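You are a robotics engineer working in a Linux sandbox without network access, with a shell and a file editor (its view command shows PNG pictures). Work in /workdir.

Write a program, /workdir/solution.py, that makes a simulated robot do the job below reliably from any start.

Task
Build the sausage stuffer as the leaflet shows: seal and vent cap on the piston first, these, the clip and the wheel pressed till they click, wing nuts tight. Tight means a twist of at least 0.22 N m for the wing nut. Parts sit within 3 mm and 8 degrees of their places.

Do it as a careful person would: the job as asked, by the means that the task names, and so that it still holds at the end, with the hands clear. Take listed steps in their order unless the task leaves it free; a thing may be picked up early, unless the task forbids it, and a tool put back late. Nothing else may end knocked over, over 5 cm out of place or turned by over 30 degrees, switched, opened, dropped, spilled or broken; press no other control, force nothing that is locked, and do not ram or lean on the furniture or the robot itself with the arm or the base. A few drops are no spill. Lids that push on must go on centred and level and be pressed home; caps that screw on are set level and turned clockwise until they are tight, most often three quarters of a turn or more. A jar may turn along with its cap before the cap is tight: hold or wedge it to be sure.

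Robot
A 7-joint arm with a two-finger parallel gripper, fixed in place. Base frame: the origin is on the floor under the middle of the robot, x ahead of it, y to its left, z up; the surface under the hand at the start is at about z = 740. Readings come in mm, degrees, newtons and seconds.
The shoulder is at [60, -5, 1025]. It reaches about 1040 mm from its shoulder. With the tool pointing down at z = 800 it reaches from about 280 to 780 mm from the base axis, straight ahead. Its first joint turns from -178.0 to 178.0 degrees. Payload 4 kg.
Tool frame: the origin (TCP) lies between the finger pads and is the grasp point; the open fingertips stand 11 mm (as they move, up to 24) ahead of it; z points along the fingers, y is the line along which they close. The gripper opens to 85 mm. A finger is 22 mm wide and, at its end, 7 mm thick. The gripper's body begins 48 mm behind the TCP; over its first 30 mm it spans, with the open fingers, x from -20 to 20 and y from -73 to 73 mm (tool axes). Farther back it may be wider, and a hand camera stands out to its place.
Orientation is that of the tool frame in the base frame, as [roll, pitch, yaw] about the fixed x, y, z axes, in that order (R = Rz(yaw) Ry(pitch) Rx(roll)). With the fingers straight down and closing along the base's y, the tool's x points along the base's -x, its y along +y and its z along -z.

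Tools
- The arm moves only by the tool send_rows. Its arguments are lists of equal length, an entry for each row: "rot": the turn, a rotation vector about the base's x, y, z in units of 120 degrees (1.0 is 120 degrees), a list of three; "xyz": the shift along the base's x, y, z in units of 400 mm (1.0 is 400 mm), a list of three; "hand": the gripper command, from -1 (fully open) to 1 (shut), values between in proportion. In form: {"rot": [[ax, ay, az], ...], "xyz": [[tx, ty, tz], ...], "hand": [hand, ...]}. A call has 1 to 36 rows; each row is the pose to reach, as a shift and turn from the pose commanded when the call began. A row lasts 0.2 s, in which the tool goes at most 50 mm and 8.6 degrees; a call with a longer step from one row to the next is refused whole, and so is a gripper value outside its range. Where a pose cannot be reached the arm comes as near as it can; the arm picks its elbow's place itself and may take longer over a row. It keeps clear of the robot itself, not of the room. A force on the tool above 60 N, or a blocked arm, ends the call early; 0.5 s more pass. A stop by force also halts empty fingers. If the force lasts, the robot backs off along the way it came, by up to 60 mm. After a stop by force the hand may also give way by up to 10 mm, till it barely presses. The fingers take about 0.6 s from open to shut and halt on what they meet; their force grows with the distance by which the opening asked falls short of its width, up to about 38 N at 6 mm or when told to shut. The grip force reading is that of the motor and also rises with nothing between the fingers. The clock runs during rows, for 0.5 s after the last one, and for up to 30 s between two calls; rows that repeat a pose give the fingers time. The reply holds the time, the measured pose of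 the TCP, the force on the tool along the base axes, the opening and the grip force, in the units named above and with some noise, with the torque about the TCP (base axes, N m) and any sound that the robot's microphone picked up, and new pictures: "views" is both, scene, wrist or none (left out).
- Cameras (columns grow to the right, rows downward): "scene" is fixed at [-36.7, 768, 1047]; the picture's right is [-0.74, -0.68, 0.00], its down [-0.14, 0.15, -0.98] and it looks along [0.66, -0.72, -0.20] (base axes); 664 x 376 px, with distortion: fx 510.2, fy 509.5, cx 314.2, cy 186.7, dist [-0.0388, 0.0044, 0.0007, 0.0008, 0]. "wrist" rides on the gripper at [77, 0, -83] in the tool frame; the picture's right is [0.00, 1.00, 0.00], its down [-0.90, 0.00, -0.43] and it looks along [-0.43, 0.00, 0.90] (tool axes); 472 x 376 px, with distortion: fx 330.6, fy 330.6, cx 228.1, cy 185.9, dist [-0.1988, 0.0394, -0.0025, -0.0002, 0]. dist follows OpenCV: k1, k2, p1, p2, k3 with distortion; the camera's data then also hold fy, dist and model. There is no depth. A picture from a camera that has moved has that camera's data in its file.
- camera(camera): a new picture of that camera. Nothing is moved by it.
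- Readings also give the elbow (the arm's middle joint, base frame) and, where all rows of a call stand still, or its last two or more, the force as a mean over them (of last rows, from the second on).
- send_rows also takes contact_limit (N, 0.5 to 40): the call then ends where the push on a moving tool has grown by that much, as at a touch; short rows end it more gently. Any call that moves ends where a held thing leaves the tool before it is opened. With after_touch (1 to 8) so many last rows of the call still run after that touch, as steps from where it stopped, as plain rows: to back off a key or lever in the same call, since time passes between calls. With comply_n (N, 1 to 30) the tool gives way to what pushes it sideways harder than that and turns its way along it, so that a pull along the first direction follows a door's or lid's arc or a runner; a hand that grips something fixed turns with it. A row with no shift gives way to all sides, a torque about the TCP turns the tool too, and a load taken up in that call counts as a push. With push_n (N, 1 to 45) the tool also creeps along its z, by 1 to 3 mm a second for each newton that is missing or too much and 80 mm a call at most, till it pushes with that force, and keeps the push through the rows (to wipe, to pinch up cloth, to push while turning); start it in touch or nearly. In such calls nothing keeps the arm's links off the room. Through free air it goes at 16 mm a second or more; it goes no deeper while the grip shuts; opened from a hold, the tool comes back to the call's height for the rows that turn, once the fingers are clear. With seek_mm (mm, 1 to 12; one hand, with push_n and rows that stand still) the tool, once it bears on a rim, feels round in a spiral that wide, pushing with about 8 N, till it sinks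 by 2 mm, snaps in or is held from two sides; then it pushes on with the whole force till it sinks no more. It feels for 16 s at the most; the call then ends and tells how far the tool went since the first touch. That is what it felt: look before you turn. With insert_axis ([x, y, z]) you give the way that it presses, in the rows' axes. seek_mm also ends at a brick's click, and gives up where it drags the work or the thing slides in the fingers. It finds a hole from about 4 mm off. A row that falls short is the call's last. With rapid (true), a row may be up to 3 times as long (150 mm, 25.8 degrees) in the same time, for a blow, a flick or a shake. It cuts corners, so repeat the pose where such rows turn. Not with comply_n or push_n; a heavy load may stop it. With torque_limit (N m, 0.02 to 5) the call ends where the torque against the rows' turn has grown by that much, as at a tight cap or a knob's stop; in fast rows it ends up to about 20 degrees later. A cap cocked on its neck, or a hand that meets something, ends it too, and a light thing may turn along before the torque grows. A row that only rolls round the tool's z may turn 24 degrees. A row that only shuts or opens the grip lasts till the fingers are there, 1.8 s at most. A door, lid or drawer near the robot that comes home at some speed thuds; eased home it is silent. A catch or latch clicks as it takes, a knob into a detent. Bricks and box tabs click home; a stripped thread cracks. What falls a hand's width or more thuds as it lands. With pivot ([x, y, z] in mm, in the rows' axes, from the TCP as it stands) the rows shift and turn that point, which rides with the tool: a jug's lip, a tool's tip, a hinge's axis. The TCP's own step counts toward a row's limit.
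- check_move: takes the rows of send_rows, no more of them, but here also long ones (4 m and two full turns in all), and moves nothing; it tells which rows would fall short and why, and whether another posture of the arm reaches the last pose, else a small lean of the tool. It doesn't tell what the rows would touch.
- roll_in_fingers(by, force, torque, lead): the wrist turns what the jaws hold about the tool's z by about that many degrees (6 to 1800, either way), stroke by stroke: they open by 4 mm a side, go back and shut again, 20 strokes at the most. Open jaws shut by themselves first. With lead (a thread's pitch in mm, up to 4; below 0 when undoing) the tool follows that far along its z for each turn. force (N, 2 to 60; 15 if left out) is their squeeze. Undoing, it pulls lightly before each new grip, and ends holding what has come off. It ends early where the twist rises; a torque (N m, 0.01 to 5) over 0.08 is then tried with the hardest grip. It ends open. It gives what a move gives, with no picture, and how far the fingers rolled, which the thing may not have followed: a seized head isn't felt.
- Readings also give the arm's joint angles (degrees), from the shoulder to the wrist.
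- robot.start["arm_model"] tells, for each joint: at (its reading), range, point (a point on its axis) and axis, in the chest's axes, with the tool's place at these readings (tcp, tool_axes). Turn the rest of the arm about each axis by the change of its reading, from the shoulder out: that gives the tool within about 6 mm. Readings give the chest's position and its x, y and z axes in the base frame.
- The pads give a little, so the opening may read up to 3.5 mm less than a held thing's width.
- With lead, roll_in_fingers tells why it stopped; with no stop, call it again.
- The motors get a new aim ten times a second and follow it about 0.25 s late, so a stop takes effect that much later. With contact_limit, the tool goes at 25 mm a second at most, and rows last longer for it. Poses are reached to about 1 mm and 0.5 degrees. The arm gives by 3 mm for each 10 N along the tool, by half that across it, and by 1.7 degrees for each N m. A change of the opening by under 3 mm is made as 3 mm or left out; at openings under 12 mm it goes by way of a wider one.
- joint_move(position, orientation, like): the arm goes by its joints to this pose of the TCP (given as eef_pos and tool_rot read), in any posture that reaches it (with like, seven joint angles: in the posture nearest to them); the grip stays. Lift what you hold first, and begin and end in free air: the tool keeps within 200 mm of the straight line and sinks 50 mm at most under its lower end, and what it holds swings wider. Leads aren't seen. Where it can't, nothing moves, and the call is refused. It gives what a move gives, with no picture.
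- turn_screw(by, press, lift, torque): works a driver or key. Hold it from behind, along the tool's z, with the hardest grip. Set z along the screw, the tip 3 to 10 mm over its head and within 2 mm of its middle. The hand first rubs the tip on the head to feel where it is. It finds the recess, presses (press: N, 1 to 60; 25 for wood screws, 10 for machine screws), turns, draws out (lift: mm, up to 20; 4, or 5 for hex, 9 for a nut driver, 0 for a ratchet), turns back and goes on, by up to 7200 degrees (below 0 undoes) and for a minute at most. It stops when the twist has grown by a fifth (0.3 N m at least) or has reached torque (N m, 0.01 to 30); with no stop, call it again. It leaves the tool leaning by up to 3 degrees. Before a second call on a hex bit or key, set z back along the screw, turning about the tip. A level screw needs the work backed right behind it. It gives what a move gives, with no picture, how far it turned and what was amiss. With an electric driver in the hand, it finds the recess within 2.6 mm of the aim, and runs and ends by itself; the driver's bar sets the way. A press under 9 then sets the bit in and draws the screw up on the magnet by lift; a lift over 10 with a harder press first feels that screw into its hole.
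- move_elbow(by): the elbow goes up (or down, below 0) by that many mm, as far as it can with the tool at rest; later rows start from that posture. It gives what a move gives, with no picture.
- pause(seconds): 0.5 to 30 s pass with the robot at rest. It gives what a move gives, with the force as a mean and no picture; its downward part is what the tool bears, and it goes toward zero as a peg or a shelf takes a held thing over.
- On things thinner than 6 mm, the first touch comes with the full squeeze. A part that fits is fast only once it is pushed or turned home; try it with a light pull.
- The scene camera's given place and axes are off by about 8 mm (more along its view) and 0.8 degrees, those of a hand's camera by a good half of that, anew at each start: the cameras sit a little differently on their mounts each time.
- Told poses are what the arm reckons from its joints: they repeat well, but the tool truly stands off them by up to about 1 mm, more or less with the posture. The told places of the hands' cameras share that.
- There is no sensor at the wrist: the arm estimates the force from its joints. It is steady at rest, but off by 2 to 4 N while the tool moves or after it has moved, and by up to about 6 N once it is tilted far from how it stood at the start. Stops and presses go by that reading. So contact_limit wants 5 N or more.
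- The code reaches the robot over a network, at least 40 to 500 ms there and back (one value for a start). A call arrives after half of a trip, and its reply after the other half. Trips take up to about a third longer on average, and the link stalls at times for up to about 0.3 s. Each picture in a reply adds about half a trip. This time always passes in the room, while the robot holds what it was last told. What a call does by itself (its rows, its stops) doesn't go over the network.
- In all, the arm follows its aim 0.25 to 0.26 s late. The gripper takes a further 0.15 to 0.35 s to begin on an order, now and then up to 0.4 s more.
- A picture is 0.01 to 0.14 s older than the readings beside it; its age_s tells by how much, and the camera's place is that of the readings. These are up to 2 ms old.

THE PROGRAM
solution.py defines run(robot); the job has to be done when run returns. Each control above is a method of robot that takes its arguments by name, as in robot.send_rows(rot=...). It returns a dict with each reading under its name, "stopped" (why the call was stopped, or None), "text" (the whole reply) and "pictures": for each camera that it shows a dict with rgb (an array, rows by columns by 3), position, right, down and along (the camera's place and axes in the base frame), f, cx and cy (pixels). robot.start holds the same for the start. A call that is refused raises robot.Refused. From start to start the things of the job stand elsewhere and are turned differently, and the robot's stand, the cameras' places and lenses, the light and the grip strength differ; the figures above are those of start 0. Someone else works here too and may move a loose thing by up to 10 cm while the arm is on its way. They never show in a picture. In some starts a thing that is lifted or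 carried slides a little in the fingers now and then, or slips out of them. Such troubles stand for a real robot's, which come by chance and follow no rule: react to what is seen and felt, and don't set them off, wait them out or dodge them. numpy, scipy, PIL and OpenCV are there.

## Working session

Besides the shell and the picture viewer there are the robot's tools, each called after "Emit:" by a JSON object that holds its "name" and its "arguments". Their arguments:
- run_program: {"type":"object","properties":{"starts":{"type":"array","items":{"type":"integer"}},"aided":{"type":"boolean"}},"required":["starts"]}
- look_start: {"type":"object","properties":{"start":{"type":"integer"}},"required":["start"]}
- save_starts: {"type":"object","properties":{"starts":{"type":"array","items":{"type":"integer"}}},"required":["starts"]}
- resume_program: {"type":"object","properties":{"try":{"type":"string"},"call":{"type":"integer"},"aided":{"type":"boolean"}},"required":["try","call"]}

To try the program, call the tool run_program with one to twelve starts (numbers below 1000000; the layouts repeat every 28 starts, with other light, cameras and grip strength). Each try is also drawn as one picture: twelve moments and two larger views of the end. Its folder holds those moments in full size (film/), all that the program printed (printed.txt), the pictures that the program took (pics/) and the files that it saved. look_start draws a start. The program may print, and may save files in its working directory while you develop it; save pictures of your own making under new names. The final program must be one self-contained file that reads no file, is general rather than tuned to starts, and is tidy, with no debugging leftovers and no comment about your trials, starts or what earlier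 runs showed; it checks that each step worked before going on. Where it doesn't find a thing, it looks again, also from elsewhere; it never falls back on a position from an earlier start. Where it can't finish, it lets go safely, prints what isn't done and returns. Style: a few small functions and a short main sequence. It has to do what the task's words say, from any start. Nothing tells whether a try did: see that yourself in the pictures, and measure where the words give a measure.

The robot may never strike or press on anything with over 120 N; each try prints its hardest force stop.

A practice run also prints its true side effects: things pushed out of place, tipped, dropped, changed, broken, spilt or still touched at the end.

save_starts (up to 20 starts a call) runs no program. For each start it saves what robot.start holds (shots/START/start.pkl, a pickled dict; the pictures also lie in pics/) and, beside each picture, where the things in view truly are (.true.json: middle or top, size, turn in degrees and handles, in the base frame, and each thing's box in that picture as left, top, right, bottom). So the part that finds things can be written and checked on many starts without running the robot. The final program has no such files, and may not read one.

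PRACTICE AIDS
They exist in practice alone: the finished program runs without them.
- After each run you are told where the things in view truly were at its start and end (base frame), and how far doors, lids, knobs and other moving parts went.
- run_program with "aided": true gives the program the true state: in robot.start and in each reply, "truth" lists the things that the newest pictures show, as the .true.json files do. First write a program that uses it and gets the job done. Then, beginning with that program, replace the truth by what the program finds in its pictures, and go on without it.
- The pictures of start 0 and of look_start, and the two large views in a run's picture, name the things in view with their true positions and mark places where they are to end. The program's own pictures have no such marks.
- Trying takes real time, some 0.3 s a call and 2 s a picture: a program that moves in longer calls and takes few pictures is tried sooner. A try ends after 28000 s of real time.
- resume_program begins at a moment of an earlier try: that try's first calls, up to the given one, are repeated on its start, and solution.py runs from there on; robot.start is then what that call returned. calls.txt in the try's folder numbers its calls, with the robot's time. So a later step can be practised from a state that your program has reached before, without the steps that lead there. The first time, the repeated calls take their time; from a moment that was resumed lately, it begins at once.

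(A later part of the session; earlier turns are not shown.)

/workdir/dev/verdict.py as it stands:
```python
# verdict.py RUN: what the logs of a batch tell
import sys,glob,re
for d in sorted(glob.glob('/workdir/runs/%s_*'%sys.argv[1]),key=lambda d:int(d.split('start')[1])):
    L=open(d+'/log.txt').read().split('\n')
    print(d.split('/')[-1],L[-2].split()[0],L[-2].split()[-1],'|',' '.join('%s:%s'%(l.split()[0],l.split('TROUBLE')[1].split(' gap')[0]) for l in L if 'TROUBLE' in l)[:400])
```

```bash
cd /workdir; ls; wc -l src/*.py; python3 dev/verdict.py 061; grep -c CARRY runs/061_*/log.txt; grep CARRY runs/061_*/log.txt | grep -c HIGH
```

```text
__pycache__
build.sh
dev
embed.sh
old
pics
res.sh
runs
shots
solution.py
src
start0
tmp
  148 src/a_geometry.py
  207 src/b_robot.py
  206 src/c_parts.py
  211 src/d_vision.py
   66 src/e_search.py
  127 src/f_plan.py
  218 src/g_scene.py
  304 src/h_fitter.py
   26 src/i_main.py
 1513 total
061_start22 810 71 | 
061_start25 1024 98 | 665: it slipped out of the fingers
061_start110 826 72 | 262: it is not on its seat
061_start111 929 85 | 89: it slipped out of the fingers
061_start114 2501 303 | 87: it slipped out of the fingers 560: the seal keeps lying the wrong way 1035: the seal keeps lying the wrong way 1163: it slipped out of the fingers 1399: the seal cannot be gripped
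061_start115 840 73 | 393: it slipped out of the fingers
061_start125 942 94 | 559: it slipped out of the fingers
061_start126 797 73 | 
061_start127 913 97 | 429: the fingers missed the clip 584: it slipped out of the fingers 618: it slipped out of the fingers
061_start128 878 156 | 315: it slipped out of the fingers 574: the crosshead is not where it was
061_start129 780 69 | 
061_start130 830 98 | 514: the fingers missed the wing nut 772: it slipped out of the fingers
runs/061_start110/log.txt:12
runs/061_start111/log.txt:14
runs/061_start114/log.txt:36
runs/061_start115/log.txt:13
runs/061_start125/log.txt:16
runs/061_start126/log.txt:13
runs/061_start127/log.txt:14
runs/061_start128/log.txt:13
runs/061_start129/log.txt:11
runs/061_start130/log.txt:13
runs/061_start22/log.txt:12
runs/061_start25/log.txt:16
2
```

```bash
cd /workdir; cat src/h_fitter.py src/i_main.py
```

```text
# ---------------------------------------------------------------- handling the parts

NUDGES = [(0, 0), (0, 0), (0.7, 0), (-0.7, 0), (0, 0.7), (0, -0.7), (1.5, 0), (-1.5, 0), (0, 1.5), (0, -1.5)]
TIGHT = 0.45                             # N m: what the task asks for, and a margin for the noise of the reading


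class Fitter:
    """Carries the parts to their seats and fastens them."""

    def __init__(self, robot):
        self.arm = Arm(robot)
        self.scene = Scene(self.arm)
        self.part = self.held = self.origin = None           # the part in hand, its pose there, and where it was taken
        self.seats, self.clicks = {}, 0                      # the seats that parts were brought to; the clicks of earlier parts
        self.inverted = False                                # whether the seal is taken to lie upside down
        self.nudges = {part: cycle(NUDGES) for part in KIT}

    def take(self, part, grip):
        """Shuts the fingers on the part, and returns its pose in the tool frame."""
        arm, scene = self.arm, self.scene
        arm.rise()
        arm.grip(grip.width + SLACK)
        arm.travel(up(scene.poses[part] @ grip.pose, 50))
        scene.refine(part, [scene.shoot()], (20, 20, 0, 0, 0, 1 if part.marks else 10))
        goal = scene.poses[part] @ grip.pose
        arm.move(up(goal, 12), contact_limit=12)
        arm.settle(goal, contact_limit=10)
        arm.grip(grip.width - grip.play - 8)
        if not (grip.soft or -3.5 - grip.play < arm.gap - grip.width < 3.5):
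            raise Trouble(f'the fingers missed the {part.name}')
        return twist(change(frame(), inv(arm.pose) @ goal) * (1, 0, 1, 0, 1, 0)) @ inv(grip.pose)

    def pick(self, part, grip):
        self.held = self.take(part, grip)
        self.part, self.origin = part, self.scene.poses[part]
        self.arm.load, self.arm.soft = put(self.held, part.mesh.bounds), grip.soft

    def sight(self):
        """Checks whether the part has slid in the fingers, and returns the picture."""
        shot, mesh = self.scene.shoot(), self.scene.mesh(self.part)
        pose, match = align(mesh, shot.tool @ self.held, [shot], [], SLIPPING, shot.tool)
        points, pixels, _ = shot.edges(mesh, shot.tool @ self.held, [])
        slid = norm(shot.pixels(points, pose) - pixels, axis=1).mean() > 2.5
        if match < (0.45 if slid else 0.25):
            raise Trouble(f'the {self.part.name} has shifted in the fingers')
        self.held = moved(self.held, change(self.held, inv(shot.tool) @ pose) * (slid, 1, slid, slid, slid, slid))
        if self.part is BARREL:
            self.held = self.held @ inv(pose) @ orient(BARREL, pose, [shot], [], (0, *np.arange(-10, 10.1, 0.5)), least=3)
        self.scene.poses[self.part] = shot.tool @ self.held
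        return shot

    def carry(self, goal, drop):
        """Takes the held part to the goal, from which it is to go down by the drop: low, so that it cannot fall far."""
        arm, load = self.arm, put(self.held, self.scene.mesh(self.part).surface(6))
        for way in self.scene.room(self.part).routes(arm.pose, goal, gripper(round(arm.gap)).surface(6), load):
            if arm.reaches([*way[::len(way) // 33 + 1], way[-1], goal, up(goal, -drop)]):
                arm.follow(way)
                return arm.move(goal)
        arm.travel(goal)

    def release(self):
        self.part = self.arm.load = None
        self.arm.grip(self.arm.gap + 10)
        self.arm.move(up(self.arm.pose, 50))

    def set_down(self, pose):
        self.carry(up(pose @ inv(self.held), 14), 14)
        self.arm.lower(17)
        self.arm.shift((0, 0, 0.7, 0, 0, 0))
        self.scene.poses[self.part] = pose
        self.release()

    def recover(self):
        """Puts back what the hand holds, or notes where it fell, and gets clear."""
        if self.arm.load is not None:
            part = self.part
            self.set_down(self.origin)
            self.seats.pop(part, None)
        elif self.part:
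            self.scene.poses[self.part] = frame((*self.arm.pose[:2, 3], TABLE)) @ self.part.rest
            self.scene.upset.add(self.part)
            self.part = None
        else:
            self.arm.grip(self.arm.gap + 10)
        self.arm.rise()

    def shelve(self, part, use=None, waiting=()):
        """Moves the part to a free place, lying so that use(room, pose) is low; or else what keeps the hand from it."""
        room, rest, grips = self.scene.room(part, fixed=waiting), part.rest, [*part.grips, *part.spares]
        if fall := self.scene.fall(part):
            twin = min((self.scene.poses[part] @ spin(angle) for angle in fall.twins), key=partial(room.turning, fall))
            if room.turning(fall, twin) < BLOCKED:
                self.scene.poses[part], rest, grips, use = twin, fall.onto, fall.turns, lambda room, pose: 0
            else:
                rest, grips, use = fall.rest, fall.holds, lambda room, pose: room.turning(fall, pose)
        if np.isinf(room.gripping(part, self.scene.poses[part], grips)).all():
            grips = [*grips, *pinches(part, self.scene.poses[part])]
        costs = room.gripping(part, self.scene.poses[part], grips)
        if costs.min() >= BLOCKED:
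            grip = cheapest(grips, costs, f'the {part.name} cannot be gripped')
            return self.clear(room.hits(reach_of(self.scene.poses[part] @ grip.pose, grip.width + SLACK)), *waiting, part)
        grips, costs = zip(*((grip, cost) for grip, cost in zip(grips, costs) if cost < BLOCKED))
        use = use or (lambda room, pose: room.gripping(part, pose, part.grips).min())
        options, site = [], put(within_reach(self.scene.poses[STAND]), (0, -25, 0))
        for point in islice(room.spots(part, rest, self.scene.middle(part), site), 10):
            for pose in (frame(point, (0, 0, yaw)) @ rest for yaw in ROUND):
                if (later := use(room, pose)) < BLOCKED:
                    totals = 2 * later + room.gripping(part, pose, grips) + costs
                    options += [(totals.min(), pose, grips[totals.argmin()])] * bool(totals.min() < BLOCKED)
            if any(option[0] < 5 for option in options):
                break
        _, pose, grip = cheapest(options, [option[0] for option in options], f'there is no place for the {part.name}')
        self.pick(part, grip)
        self.set_down(pose)

    def clear(self, blockers, *waiting):
        """Moves the first of these parts out of the way."""
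        self.scene.find(blockers[0])
        self.shelve(blockers[0], waiting=waiting)

    def right(self, part):
        """Finds the part and, if it has fallen over or onto something, puts it right."""
        for _ in range(7):
            self.scene.find(part)
            if self.scene.ready(part):
                return
            self.shelve(part)
        raise Trouble(f'the {part.name} keeps lying the wrong way')

    def draw_stand(self, attempt):
        """Slides the stand toward the robot if the hand cannot work straight down on it, and makes room around it."""
        scene = self.scene
        if attempt:
            scene.find(STAND)
        for _ in range(10):
            start, room = scene.poses[STAND], scene.room(STAND)
            step = change(start, end := within_reach(start))
            if hemmed := [part for part in scene.things(STAND) if scene.hemmed(part, end)]:
                self.clear(hemmed)
                continue
            if norm(step) < 1:
                return
            costs = scene.room().gripping(STAND, start, STAND.grips) + room.gripping(STAND, end, STAND.grips)
            grip = cheapest(STAND.grips, costs, 'the stand cannot be gripped')
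            body = np.vstack([STAND.mesh.surface(3), reach_of(grip.pose, grip.width + SLACK)])
            swept = np.vstack([put(moved(start, step * share), body) for share in np.linspace(0, 1 + 10 / norm(step), 8)])
            if blockers := [part for part in room.hits(swept) if part]:
                self.clear(blockers)
                continue
            self.take(STAND, grip)
            self.arm.move(moved(self.arm.pose, step), pace=5)
            self.release()
            scene.poses[STAND] = end
            scene.find(STAND)
        raise Trouble('there is still no room to work')

    def fetch(self, part):
        """Picks the part up with a grip that can seat it, making room first if need be; returns its seat."""
        scene, host = self.scene, part.host
        for _ in range(7):
            if host is not STAND:
                self.right(host)
            self.right(part)
            room = scene.room(part, fixed=[host])
            seating = room.seating(part, scene.poses[host])
            costs = seating + room.gripping(part, scene.poses[part], part.grips)
            if costs.min() < BLOCKED:
                way, grip = np.unravel_index(costs.argmin(), costs.shape)
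                self.pick(part, part.grips[grip])
                return seats(part)[way]
            if seating.min() < BLOCKED:
                self.shelve(part, lambda room, pose: (seating + room.gripping(part, pose, part.grips)).min())
            elif host is not STAND:
                self.shelve(host, lambda room, pose: room.seating(SEAL, pose).min() + room.seating(CAP, pose).min())
            else:
                seat, grip = cheapest(list(product(seats(part), part.grips)), seating.ravel(), 'its seat is out of reach')
                self.clear(room.hits(reach_of(up(scene.poses[host], part.short) @ seat @ grip.pose, grip.width + 10)))
        raise Trouble('there is no room to take it')

    def insert(self, part, seat):
        """Lines the held part up over its seat and lowers it in; returns the force reading in free air."""
        arm, scene = self.arm, self.scene

        def goal(height, nudge=(0, 0)):
            return scene.poses[part.host] @ frame((*nudge, height)) @ seat @ inv(self.held)
        self.carry(goal(part.hovers[0]), part.hovers[0] - part.short)
        self.seats[part] = seat
        for attempt, nudge in zip(range(8), self.nudges[part]):
            for height in part.hovers[-1 if attempt else 0:]:
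                arm.move(goal(height))
                scene.aim(part, self.sight())
            arm.settle(goal(height, nudge), self.held[:3, 3])
            free = arm.force
            arm.lower(height - part.short + 5)
            arm.bear(8 if part.feels else 3, free)
            if part.feels and change(goal(0), arm.pose)[2] > part.jam:
                arm.feel()
            if change(goal(0), arm.pose)[2] < part.jam:
                return free
            arm.move(up(arm.pose, 8))
        raise Trouble('it does not go in')

    def fit(self, part):
        """Brings the part to its seat and lets go of it there."""
        arm = self.arm
        self.seats.pop(part, None)
        free = self.insert(part, self.fetch(part))
        arm.load = None
        if part.push and not self.clicked():
            arm.bear(part.push, free)
        if part.short:
            arm.move(up(arm.pose, 1.5))
        else:
            arm.bear(1, free)
        self.release()

    def clicked(self):
        return self.arm.clicks > self.clicks

    def tamp(self, part):
        """Presses on the seated part with the fingertips until it clicks."""
        arm, scene, host = self.arm, self.scene, part.host
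        press = cheapest(part.tamps, scene.room(fixed=KIT).tamping(part, scene.poses[host]), 'there is no room to press it')

        def goal(height):
            return up(scene.poses[host] @ part.seat @ press.pose, height)
        arm.rise()
        arm.grip(press.width)
        arm.travel(goal(35))
        scene.aim(part, scene.shoot())
        arm.settle(goal(9))
        free = arm.force
        arm.lower(13)
        arm.bear(34, free)
        arm.move(goal(35))

    def unseat_seal(self):
        """Draws the loose seal half off the piston, where the fingers can get at its wall."""
        arm, scene = self.arm, self.scene
        scene.find(PISTON)
        scene.unfit(SEAL)
        scene.poses[SEAL] = scene.poses[PISTON] @ SEAL.seat
        costs = scene.room(SEAL, fixed=KIT).gripping(SEAL, up(scene.poses[SEAL], 4), AROUND_SEAL)
        self.pick(SEAL, cheapest(AROUND_SEAL, costs, 'there is no room to take it off'))
        back = frame(arm.pose[:3, 2] * (-25, -25, 0)) @ arm.pose
        for pose in up(arm.pose, 23), up(back, 23), up(back, 12):
            arm.move(pose, pace=5)
        self.release()

    def flip_seal(self):
        """Turns the seal over. Its sides look alike, but it only clicks with one of them up."""
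        self.scene.find(SEAL)
        self.shelve(SEAL, lambda room, pose: room.turning(FLIP, ends(SEAL, pose)[1]), [PISTON])
        self.scene.find(SEAL)
        self.scene.poses[SEAL] = ends(SEAL, self.scene.poses[SEAL])[1]
        self.shelve(SEAL)
        self.inverted = False

    def tighten(self, nut):
        """Turns the nut down its stud, half a turn at a stroke, until it is tight."""
        arm, scene, grip = self.arm, self.scene, nut.grips[0]
        arm.grip(46)
        arm.travel(up(scene.poses[STAND] @ self.seats[nut] @ grip.pose, 40))
        scene.aim(nut, scene.shoot())
        hold, snug = up(scene.poses[STAND] @ self.seats[nut] @ grip.pose, 1), False
        arm.move(hold)
        for _ in range(24):
            arm.turn(-180 * ((160 - arm.angles[6]) // 180), 20)
            arm.move(hold @ spin(heading(*(inv(hold) @ arm.pose)[:, 0])))
            free = arm.torque
            arm.grip(grip.width - 8)
            if arm.gap < grip.width - 4:
                raise Trouble('the fingers missed it')
            if snug and arm.wring(free + TIGHT):
                arm.grip(46)
                return arm.move(up(arm.pose, 50))
            snug = arm.turn(min(180, arm.angles[6] + 160), 8, torque_limit=TIGHT)
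            hold[:2, 3] = (hold[:2, 3] + arm.pose[:2, 3]) / 2        # the stud is midway between a stroke's ends
            arm.grip(46)
        raise Trouble('it does not get tight')

    def mount(self, part, attempt):
        """Seats the part, unless it already sits there, and fastens it."""
        if attempt:
            self.right(part.host)
        else:
            self.clicks = self.arm.clicks
        if not (part in self.seats and self.scene.confirm(part, self.seats[part])):
            if self.inverted:
                self.flip_seal()
            self.fit(part)
            if not self.scene.confirm(part, self.seats[part]):
                raise Trouble('it is not on its seat')
        if part.tamps and not self.clicked():
            self.tamp(part)
            if not self.clicked():
                if part is SEAL and part in self.scene.upset:
                    self.unseat_seal()
                    self.inverted = True
                raise Trouble('it has not clicked')
        if part in NUTS:
            self.tighten(part)




# ---------------------------------------------------------------- the job

def persist(fitter, name, step):
    """Tries a step a few times, getting clear after each failure; tells whether it worked."""
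    for attempt in range(12):
        try:
            if attempt:
                fitter.recover()
            step(attempt)
            return True
        except Exception as trouble:
            print(f'Trying to {name}: {trouble}.')
    return False


def run(robot):
    fitter = Fitter(robot)
    steps = [(f'fit the {part.name}', partial(fitter.mount, part)) for part in KIT[1:]]
    steps.insert(2, ('bring the stand within reach', fitter.draw_stand))
    steps.insert(0, ('find the parts', fitter.scene.begin))
    while steps and persist(fitter, *steps[0]):
        del steps[0]
    persist(fitter, 'get clear', lambda attempt: fitter.recover())
    print('Not done: ' + ', '.join(name for name, _ in steps) + '.' if steps else 'The sausage stuffer is built.')
```

```bash
cd /workdir; cat src/c_parts.py src/g_scene.py
```

```text
# ---------------------------------------------------------------- the kit

@dataclass(eq=False)
class Grip:
    pose: np.ndarray                     # of the tool, in the part's frame
    width: float
    cost: float
    play: float = 0                      # how much narrower the part may get between the pads, by turning or giving way
    soft: bool = False                   # whether it gives way so far that the gap tells nothing


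def grips(width, spot, depth, yaws, tilts, rest=np.eye(4)):
    """Grips on a resting part whose pads reach down to the spot (turned by the yaw) and bear on depth mm above it."""
    pad = grid(np.arange(-11, 12), [0], fingertip(width) - np.arange(38)).reshape(-1, 3)
    found = []
    for yaw, tilt in product(yaws, tilts):
        points = put(hand(0, tilt), pad)
        low = points[:, 2].min()
        x, y, _ = points[points[:, 2] < low + depth].mean(0)
        pose = inv(rest) @ spin(yaw) @ frame(np.subtract(spot, (x, y, low))) @ hand(0, tilt)
        found.append(Grip(pose, width, abs(tilt - tilts[0]) / 40))
    return found


@dataclass(eq=False)
class Part:
    name: str
    mesh: Mesh
    colour: tuple
    grips: list                          # grips that can seat it
    spares: list = ()                    # further grips, good for moving it on the table
    tamps: list = ()                     # for a part that clicks: ways to press on it with the fingertips
    rest: np.ndarray = field(default_factory=frame)      # its pose when it lies at the table's origin
    marks: list = ()                     # details that tell which way a round part faces
    ways: list = (0,)                    # the turns about the vertical in which it can go on its seat
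    host: 'Part' = None
    seat: np.ndarray = None              # its place in the host's frame
    hovers: tuple = ()                   # the heights above its seat at which it is lined up
    jam: float = 0                       # if it stops higher above its seat than this, it has not gone in
    short: float = 0                     # how far above its seat the fingers have to let go of it
    feels: bool = False                  # whether the grip on it is firm enough to feel for the seat
    push: float = 0                      # the force with which the grip presses it home


# Colours are ranges of redness, blueness, brightness and (for some) purpleness, as logarithms relative to the table's.
GREEN = (-0.08, 0.08), (-0.09, 0.08), (-1.3, 0.6)
RED = (0.25, 3), (-0.2, 0.5), (-3, 0.6)
ORANGE = (0.35, 1.2), (-1.5, -0.2), (-1.3, 0.5)
BLUE = (-1, 0.05), (0.25, 1.2), (-1.5, 0.5)
WHITE = (0, 0.27), (0.03, 0.27), (0, 1.5), (0.1, 1)
BLACK = (0.04, 0.3), (0.04, 0.3), (-2.5, 0)
STEEL = (0, 0.27), (0.04, 0.27), (-1.5, 1.5), (0.1, 1)
GLASS = (0.04, 0.17), (0.04, 0.17), (-0.7, 0.3)
GREYS = WHITE, BLACK, STEEL, GLASS

ROUND = range(0, 360, 15)
LEANING = 0, 20, 40
CAP_REST, NOZZLE_REST = frame((8, 0, 6.3), (0, -90, 0)), frame((0, 0, 15.7), (8, 0, 0))
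WING = (7, 2), (13.4, 5.1), (17.9, 14.8), (16.4, 18.9), (10.9, 18.5), (7, 10.7)
STUB = tube(0, 2.8, 19.1, 27, at=(19.4, 0))[:4]
THIMBLE = lathe([(0, 10), (3.2, 10), (3.2, 0), (5.8, 0), (6.4, 13.4), (5.8, 14.7), (4.3, 15.6), (0, 16)])
OUTLET = turned(tube(7, 10.7, 39, 49.7), (90, 0, 0), (0, 0, 18))

STAND = Part(
    'stand', Mesh(box(-84.1, 84.1, -69.7, 51.1, 2.3, 13.1, 13), tube(40, 44.2, 13.1, 23, sides=40, arc=(-71, 251)),
                  box(-10.1, 10.1, -69.7, -56.2, 13.1, 22.3),
                  *(solid for s in (1, -1) for solid in (
                      box(s * 16.8, s * 21.9, -63.5, -47.6, 13.1, 49.3), box(s * 12.8, s * 16.8, -50.3, -47.6, 13.1, 44.3),
                      box(s * 10.4, s * 16.8, -63.5, -56.2, 13.1, 44.3),
                      lathe([(0, 13.1), (7, 13.1), (7, 141.6), (3.8, 141.6), (3.8, 169), (0, 169)], (s * 62, 0))))),
    RED, grips(44, (-55.5, 0, 22), 26, [90], (25, 35, 15, 45)))
PISTON = Part(
    'piston', Mesh(lathe([(0, 0), (35.3, 0), (35.3, 8.4), (27.9, 8.4), (27.9, 19.1), (0, 19.1)], sides=48), STUB,
                   lathe([(0, 19.1), (5.8, 19.1), (5.8, 152.3), (4.1, 152.3), (4.1, 164), (0, 164)])),
    WHITE, grips(11.6, (0, 0, 124), 28, ROUND, (15, 0, 30, 45)),
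    marks=[Mesh(STUB), Mesh(turned(THIMBLE, (0, 0, 0), (19.4, 0, 21)))],
    host=STAND, seat=frame((0, 0, 19)), hovers=(122,), jam=12, feels=True, push=15)
SEAL = Part(
    'seal', Mesh(tube(29.9, 35.3, 0, 9.5, sides=48)),
    ORANGE, [grip for y in (32.5, -32.5) for grip in grips(5.4, (0, y, 3), 6.5, ROUND, [50])],
    spares=grips(5.4, (0, 32.5, 2), 7.5, ROUND, LEANING), tamps=grips(59, (0, 0, 9.5), 1, ROUND, (56, 62)), ways=ROUND,
    host=PISTON, seat=frame((0, 0, 9)), hovers=(170, 25), jam=14, short=8.5)
CAP = Part(
    'vent cap', Mesh(THIMBLE),
    BLUE, grips(12.6, (-4, 0, 1.2), 8, [0], [55], CAP_REST) + grips(12.6, (4.5, 0, 1.2), 8, [180], [-42], CAP_REST),
    spares=grips(12.6, (0, 0, 1.5), 9, (0, 180), LEANING, CAP_REST) + grips(16, (0, 0, 1.5), 9, (90, 270), LEANING, CAP_REST),
    tamps=grips(0, (-2.5, 0, 16), 1, (165, 180, 195), (60, 65)), rest=CAP_REST, ways=range(-30, 31, 15),
    host=PISTON, seat=frame((19.4, 0, 20)), hovers=(24, 13), jam=5.8, short=4)
BARREL = Part(
    'barrel', Mesh(lathe([(0, 0), (38.8, 0), (38.8, 115), (35.8, 115), (35.8, 5), (0, 5)], sides=48), OUTLET, clear=True),
    GLASS, grips(78, (0, 0, 87), 28, ROUND, (0, 15, 30, 45)), marks=[Mesh(OUTLET)],
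    host=STAND, seat=frame((0, 0, 14)), hovers=(50,), jam=4, feels=True, push=8)
NOZZLE = Part(
    'nozzle', Mesh(turned(box(-15.7, 15.7, -15.5, 15.5, -1.9, 1.9), (90, 0, 0)),
                   turned(lathe([(0, 1.9), (9.6, 1.9), (6.7, 70), (0, 70)]), (90, 0, 0))),
    WHITE, grips(17.6, (-29, 0, 3), 14, [90], (25, 35, 45), NOZZLE_REST),
    spares=grips(17.6, (-29, 0, 3), 14, [90], (10, -10), NOZZLE_REST) + grips(17.6, (29, 0, 3), 14, [270], LEANING, NOZZLE_REST),
    rest=NOZZLE_REST, host=STAND, seat=frame((0, -53.7, 31.5)), hovers=(46, 37), jam=8, push=8)
CLIP = Part(
    'clip', Mesh(box(-25.5, 25.5, -7.8, 7.8, 12, 16.2), *(box(s * 23, s * 25.5, -7.8, 7.8, 0, 12) for s in (1, -1))),
    BLACK, grips(51.5, (0, 0, 2), 14, (90, 270), (35, 45)),
    spares=grips(15.6, (0, 0, 3), 13, (0, 180), LEANING) + grips(51.5, (0, 0, 2), 14, (90, 270), (0, 15)),
    tamps=grips(0, (0, 0, 16.2), 1, (90, 270), (35, 45)), ways=(0, 180),
    host=STAND, seat=frame((0, -55.5, 39)), hovers=(25,), jam=6.5, feels=True, push=33)
CROSSHEAD = Part(
    'crosshead', Mesh(box(-76, 76, -13.8, 13.8, 0, 14, 9), tube(7.2, 12.9, 14, 22),
                      *(tube(4.5, 4.51, 14, 14.01, at=(x, 0), sides=16) for x in (62, -62))),
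    RED, grips(27.6, (0, 0, 3), 11, (0, 180), (0, 15, 30)), spares=grips(27.6, (0, 0, 3), 11, (0, 180), [45]), ways=(0, 180),
    host=STAND, seat=frame((0, 0, 142)), hovers=(52,), jam=7, feels=True, push=8)
NUTS = [Part(
    'wing nut', Mesh(lathe([(4, 0), (8.3, 0), (6.8, 10.7), (4, 10.7), (4, 0)]),
                     *(turned(prism(WING, -1.6, 1.6), (90, 0, yaw)) for yaw in (0, 180))),
    STEEL, grips(15.2, (0, 0, 2), 9, (0, 180), [0]),
    spares=grips(15.2, (0, 0, 2), 9, (0, 180), (20, 40)) + grips(35.8, (0, 0, 4), 14, (90, 270), LEANING), ways=ROUND,
    host=STAND, seat=frame((x, 0, 156)), hovers=(26,), jam=10.5, feels=True, push=4) for x in (62, -62)]
WHEEL = Part(
    'wheel', Mesh(lathe([(4.8, 12), (4.8, 0), (11, 0), (11, 12)]),
                  lathe([(0, 12), (29.6, 12.5), (29.6, 21.5), (26, 24), (0, 25)], sides=10)),
    BLACK, grips(57.5, (0, 0, 10), 12, range(0, 360, 36), (0, 15, 30)),
    spares=grips(57.5, (0, 0, 10), 12, range(0, 360, 36), [45]),
    tamps=grips(0, (0, 0, 25), 1, ROUND, (0, 15, 30)), ways=ROUND[::2],
    host=STAND, seat=frame((0, 0, 171)), hovers=(24,), jam=6.5, feels=True, push=28)
KIT = [STAND, SEAL, CAP, BARREL, NOZZLE, CLIP, PISTON, CROSSHEAD, *NUTS, WHEEL]


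def clears(grip, part):
    """Tells whether the hand's body keeps off the part in that grip."""
    x, _, z = put(inv(grip.pose), part.mesh.surface(3)).T
    return not ((z < -42) & (abs(x) < 26) | (z < -74) & (abs(x - 18) < 86)).any()


def pinches(part, pose):
    """Makeshift grips on the part as it happens to lie: across its middle, wherever the pads bear opposite each other."""
    rest = frame(-put(pose, part.mesh.surface(1.5)).mean(0)) @ pose
    found = []
    for yaw, share in product(ROUND, (0.1, 0.5)):
        points = put(spin(-yaw) @ rest, part.mesh.surface(1.5))
        low, top = points[:, 2].min(), points[:, 2].max()
        low = max(low + share * (top - low), top - 50)
        if not len(points := points[(abs(points[:, 0]) < 11) & (points[:, 2] > low + 1.5)]):
            continue
        left, right = (points[s * points[:, 1] > (s * points[:, 1]).max() - 1] for s in (1, -1))
        width = np.ptp(points[:, 1])
        skew = norm(np.maximum(0, np.maximum(left.min(0) - right.max(0), right.min(0) - left.max(0)))[::2]) / width
        if width < (20 if part is SEAL else 79) and skew < 0.3:
            level = grips(width, (0, left[:, 1].max() - width / 2, low), 14, [yaw], LEANING, rest)
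            found += [Grip(grip.pose @ frame(rpy=(roll, 0, 0)), width, grip.cost + share + 10 * skew, max(0, width - 7))
                      for roll in (0, 12, -12) for grip in level]
    return [grip for grip in found if clears(grip, part)]


class Fall:
    """Another way in which a part can lie. Turning it by that angle about y is a step back to its usual rest.
    Twins are the turns about its own axis that leave it lying just the same."""

    def __init__(self, part, rpy, turn, width, x, z, depth, rolls=(0,), twins=(0,), leans=None, **feel):
        def laid(angle):
            pose = frame(rpy=(0, angle, 0)) @ frame(rpy=rpy)
            points = put(pose, part.mesh.corners)
            return frame(-points.min(0) - np.ptp(points, axis=0) * (0.5, 0.5, 0)) @ pose

        def leaning(forward, backward):
            return (grips(width, (x, 0, z), depth, [0], forward, self.rest)
                    + grips(width, (-x, 0, z), depth, [180], backward, self.rest))
        self.part, self.rest, self.onto, self.twins = part, laid(0), laid(turn), twins
        self.turns = [replace(grip, **feel) for grip in leaning(*leans or ([max(turn / 2, turn - 45)], [-min(turn / 2, 45)]))]
        self.holds = [Grip(spin(roll) @ grip.pose, width, grip.cost, **feel) for roll in rolls
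                      for grip in leaning(*[(0, 15, -15, 30, -30, 45, -45)] * 2) if clears(grip, part)]


AROUND_SEAL = grips(70.6, (0, 0, 1.5), 8, (*range(-30, 31, 15), *range(120, 241, 15)), [60])     # clear of the piston's vent
FLIP = Fall(SEAL, (0, 180, 0), 105, 70.6, 0, 4.5, 5, twins=ROUND, play=20, soft=True)
FALLS = [FLIP,
         Fall(SEAL, (0, -90, 0), 70, 70.6, 0, 28, 14, (0, 25, -25), play=20, soft=True),
         Fall(CAP, (0, 0, 180), 60, 12.6, -3, 1.5, 11, twins=ROUND),
         Fall(BARREL, (0, -90, 0), 90, 78, -40, 28, 15, (0, 20, -20)),
         Fall(BARREL, (0, 180, 145), 90, 78, -5, 87, 28),
         Fall(NOZZLE, (-90, 0, 90), 98, 17, -7.5, 20, 12),
         Fall(CLIP, (-90, 0, 90), 90, 51.5, -9.5, 1.5, 14),
         Fall(CLIP, (180, 0, 90), 90, 51.5, -9.5, 1.5, 14, twins=(0, 180)),
         Fall(PISTON, (0, -101.5, 0), 101.5, 11.6, 10, 12, 15, (0, 20, -20)),
         Fall(CROSSHEAD, (-90, 0, 90), 60, 25.8, -18.5, 2.5, 11),
         Fall(CROSSHEAD, (0, 180, 0), 105, 27.6, 0, 8, 13, twins=(0, 180)),
         *(Fall(nut, (-98, s * 14, 90 - s * 2), 64, 35.5, -3.5, 0.3, 8, leans=([], [-4]), play=21) for nut in NUTS for s in (1, -1)),
         *(Fall(nut, (-121, 0, 90), 82, 35.8, -7, 0.3, 5, leans=([], [-22]), play=21) for nut in NUTS),
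         Fall(WHEEL, (0, -37, 0), 37, 57.5, 0, 11, 18),
         Fall(WHEEL, (0, 180, 0), 105, 57.5, 0, 1.5, 11, twins=range(0, 360, 36))]


def rests(part):
    """The part's pose at the table's origin after each of its falls, and after none."""
    return {None: part.rest} | {fall: fall.rest for fall in FALLS if fall.part is part}


def ends(part, pose):
    """The pose, and the same with the part turned end for end."""
    return pose, pose @ frame((0, 0, part.mesh.corners[:, 2].max()), (180, 0, 0))


@cache
def joined(part, fitted):
    """The part's mesh with those of the fitted parts that sit on it."""
    riders = [put(rider.seat, solid) for rider in fitted if rider.host is part for solid in joined(rider, fitted).solids]
    return Mesh(*part.mesh.solids, *riders) if riders else part.mesh


# ---------------------------------------------------------------- keeping track of the parts

FAN = [(460, -15), (460, 10), (460, 35), (460, 58), (700, 50), (700, 33), (700, 16), (700, -1), (700, -18)]
STAND_VIEWS = [(290, 90, 20), (290, 0, 0), (250, 0, 55), (250, -60, 45), (290, -90, 20)]
SEEN = 0.35                              # the least match at which a part counts as seen
VIVID = SEAL, CAP, CLIP, WHEEL           # the parts whose colour sets them off from what they sit on


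class Scene:
    """What the hand camera has shown of the table."""

    def __init__(self, arm):
        self.arm, self.mount, self.table = arm, np.eye(4), None
        self.clutter = np.full(CELLS, TABLE, np.float32)
        self.poses, self.fitted = {}, ()                     # of the loose parts; the parts that sit on their hosts
        self.upset, self.blanks = set(), []                  # the parts that may have fallen over; places visited in vain

    def mesh(self, part):
        return joined(part, self.fitted)

    def things(self, *left_out):
        return {part: (self.mesh(part), pose) for part, pose in self.poses.items() if part not in left_out}

    def room(self, *left_out, fixed=()):
        return Room(self.clutter, self.things(*left_out), set(KIT) - {STAND, *fixed})

    def middle(self, part):
        return np.minimum(put(self.poses[part], part.mesh.bounds.mean(0)), (np.inf, np.inf, TABLE + 25))

    def fall(self, part):
        """How the part has fallen over, if it has."""
        ways = rests(part)
        return max(ways, key=lambda fall: ways[fall][2, :3] @ self.poses[part][2, :3])

    def ready(self, part):
        """Tells whether the part lies flat on the table in its usual rest."""
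        return norm(self.poses[part][2] - up(part.rest, TABLE)[2]) < 0.1

    def hemmed(self, part, stand):
        """Tells whether the hand could not get at the part once the stuffer, at that pose, is built up to it."""
        room = Room(self.clutter, {STAND: (joined(STAND, tuple(KIT[1:KIT.index(part)])), stand)}, ())
        return np.isinf(room.gripping(part, self.poses[part], [*part.grips, *part.spares]).min())

    def shoot(self):
        shot = Shot(self.arm.picture(), self.arm.pose, self.arm.gap)
        shot.camera = shot.camera @ self.mount
        return shot

    def look(self, target, distance, yaw, tilt):
        self.arm.rise()
        self.arm.grip(OPEN)
        self.arm.travel(viewpoint(self.room(), target, distance, yaw, tilt))
        return self.shoot()

    def sweep(self, offset):
        """Pictures from high above, all over the table."""
        self.arm.rise()
        self.arm.grip(OPEN)
        shots = []
        for radius, angle in FAN:
            below = frame((*SHOULDER[:2], TABLE), (0, 0, angle + offset)) @ frame((radius, 0, 0))
            self.arm.travel(below @ hand(0, 25) @ frame(-LENS - LENS_AXIS * 430))
            shots.append(self.shoot())
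        return shots

    def adjust(self, shots):
        """Corrects the camera's place, in these and all later pictures, by what they show of the stand."""
        self.poses[STAND], error, match = calibrate(self.poses[STAND], shots)
        if match < 0.4:
            raise Trouble('the stand is not seen clearly')
        self.mount = self.mount @ error
        for shot in shots:
            shot.camera = shot.camera @ error

    def begin(self, attempt):
        """Finds the stand, sets the camera right by it, and finds the other parts."""
        shots = self.sweep(4 * attempt)
        self.table, self.poses = table_colour(shots), {}
        self.poses[STAND] = max((calibrate(pose, shots) for pose, _ in spot(STAND, STAND.rest, shots, [], self.table)),
                                key=lambda found: found[2])[0]
        self.adjust(shots)
        self.survey(shots)
        self.clutter = chart(shots, self.things().values(), self.table)
        self.adjust(shots + [self.look(put(self.poses[STAND], (0, -10, 60)), *view) for view in STAND_VIEWS])

    def survey(self, shots):
        """Finds the loose parts anew."""
        self.poses = {STAND: self.poses[STAND]}
        for part in BARREL, PISTON, CROSSHEAD, SEAL, WHEEL, NOZZLE, CLIP, CAP, *NUTS:
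            if part not in self.fitted:
                self.locate(part, shots, self.poses[STAND][:3, 3], 520)

    def rivals(self, part):
        """The things within whose outlines the part is not sought. If it has fallen, only those of a like colour."""
        if part not in self.upset:
            return list(self.things(part).values())
        like = GREYS if part.colour in GREYS else [part.colour]
        above_plate = Mesh(*self.mesh(STAND).solids[1:]), self.poses[STAND]
        return [thing for other, thing in self.things(part).items() if other.colour in like] + [above_plate] * (like is GREYS)

    def guesses(self, part, shots, middle, radius):
        """Poses in which the part may lie, with how well the colours bear them out."""
        for rest in [rest for fall, rest in rests(part).items() if not fall or part in self.upset and fall is not FLIP]:
            for pose, fill in spot(part, rest, shots, self.rivals(part), self.table, middle, radius):
                if fill > (0.25 if part in self.upset else 0.4) and 0 <= self.clutter[cells(pose[None, :2, 3])] - TABLE < 150:
                    yield pose, fill
        if part in self.poses.keys() - (self.upset - {STAND}):
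            yield self.poses[part], 0.6 if part is STAND else 0.45

    def locate(self, part, shots, middle, radius, sides=()):
        """Searches pictures from above for the part, around the middle; tells whether it is there."""
        mesh, others, upset, found = self.mesh(part), self.things(part).values(), part in self.upset - {STAND}, []
        masks = {shot: np.where(shot.cover([shot.fingers, *self.rivals(part)]), 0.5, shot.coloured(part.colour, self.table))
                 for shot in (*shots, *sides) if upset}
        axis = mesh.bounds.mean(0) + np.outer((-0.5, 0.5), (0, 0, np.ptp(mesh.bounds, axis=0).max()))
        for start, fill in self.guesses(part, shots, middle, radius):
            (pose, match), doubt = align(mesh, start, [*shots, *sides], others), 0
            if upset:
                askew, rival = tumble(mesh, start, masks, others)
                if norm(put(askew, axis) - put(pose, axis), axis=1).max() < 3.5:
                    match = max(match, rival)
                elif rival - 0.1 > match:
                    pose, match, doubt = up(askew, 1.5), rival, 0.1
            if match > SEEN and fill + match > (0.8 if upset else 0.9):
                doubt += sum(norm((put(pose, axis.mean(0)) - blank)[:2]) < 40 for blank in self.blanks) / 3
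                found.append((match + fill / (5 if upset else 1) - doubt, pose))
        if found:
            self.poses[part] = max(found, key=lambda entry: entry[0])[1]
        return bool(found)

    def refine(self, part, shots, spread=SLIDING):
        pose, match = align(self.mesh(part), self.poses[part], shots, self.things(part).values(), spread)
        if match < SEEN:
            raise Trouble(f'the {part.name} is not where it was')
        self.poses[part] = pose

    def aim(self, part, shot):
        """Corrects the pose of the part's host by a close picture, paying no heed to what towers over the seat."""
        host, top = part.host, part.seat[2, 3] + part.hovers[0] + 20
        mesh = joined(host, tuple(other for other in self.fitted if put(other.seat, other.mesh.bounds)[:, 2].max() < top))
        pose, match = align(mesh, self.poses[host], [shot], self.things(host).values(), (3, 3, 0, 0, 0, 3 if host.marks else 0.5))
        if match < 0.25:
            raise Trouble(f'the {host.name} is not where it was')
        self.poses[host] = pose

    def glimpse(self, part):
        """Close pictures of the part, if it is still at or near its last known place; more if it may have fallen."""
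        for distance in (400 if part is STAND else 230, 400) * (part in self.poses):
            shot = self.look(middle := self.middle(part), distance, 0, 30)
            if not self.locate(part, [shot], middle, 130):
                continue
            if part not in self.upset - {STAND}:
                return [shot]
            sides = [self.look(self.middle(part), 220, *view) for view in ((-60, 55), (60, 55), (0, -5))]
            if self.locate(part, [shot], middle, 130, sides):
                return [shot, *sides]

    def find(self, part):
        """Takes a close look at the part, searching the table for it if need be."""
        if not (shots := self.glimpse(part)):
            self.upset.add(part)
            self.survey(views := self.sweep(np.random.uniform(-8, 8)))
            if not (shots := self.glimpse(part)):
                self.blanks += [self.middle(part)] if part in self.poses else []
                raise Trouble(f'the {part.name} is nowhere to be seen')
            self.clutter = chart(views, self.things().values(), self.table)
        if part is BARREL and part in self.upset:
            self.upend(shots)
        if self.ready(part) and (part.marks or part is CAP):
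            self.face(part, shots[0])

    def register(self, part, shots):
        """Shifts the pictures' cameras so that all of them agree on where the part is."""
        for shot in shots:
            pose, _ = align(self.mesh(part), self.poses[part], [shot], self.things(part).values(), (4, 4, 0, 0, 0, 0))
            shot.camera = self.poses[part] @ inv(pose) @ shot.camera
        return shots

    def upend(self, shots):
        """Tells the barrel's ends apart and, if it stands on one, finds its outlet."""
        pose, other = ends(BARREL, self.poses[BARREL])
        if np.median([pallor(other, shot) - pallor(pose, shot) for shot in shots]) > 0.18 * pose[2, 2]:
            self.poses[BARREL] = pose = other
        if abs(pose[2, 2]) > 0.7:
            self.poses[BARREL] = orient(BARREL, pose, self.register(BARREL, shots), self.things(BARREL).values())

    def face(self, part, shot):
        """Finds out, from two more pictures, which way a round part or the cap faces."""
        middle = put(self.poses[part], (0, 0, 8))
        if part is CAP:
            yaw = (heading(*self.poses[part][:, 2]) - heading(*middle - SHOULDER) + 90) % 180 - 90
            shots = self.register(part, [shot] + [self.look(middle, 170, yaw, tilt) for tilt in (-15, 65)])
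            self.poses[part] = max(ends(part, self.poses[part]), key=lambda pose: hollow(pose, shots))
        else:
            shots = self.register(part, [shot] + [self.look(middle, 250, 0, tilt) for tilt in (-10, 60)])
            self.poses[part] = orient(part, self.poses[part], shots, self.things(part).values())
        self.refine(part, shots, (2, 2, 0, 0, 0, 3))

    def unfit(self, part):
        self.fitted = tuple(other for other in self.fitted if other is not part)

    def confirm(self, part, seat):
        """Tells whether the part is seen on that seat: from where the hand is, or else from elsewhere."""
        self.unfit(part)
        loose = dict(self.poses)
        self.poses[part] = pose = up(self.poses[part.host], part.short) @ seat
        for view in (None, (230, 0, 40), (230, 50, 15)):
            shot = self.look(put(pose, part.mesh.corners.mean(0)), *view) if view else self.shoot()
            others = self.things(part).values()
            found, match = align(self.mesh(part), pose, [shot], others, (1, 1, 5, 1, 1, 5))
            fill = shot.fill(shot.coloured(part.colour, self.table), part.mesh, found, others)
            if match > 0.3 and fill > 0.4 if part in VIVID else match > 0.48:
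                self.fitted += (part,)
                del self.poses[part]
                return True
        self.poses = loose
```

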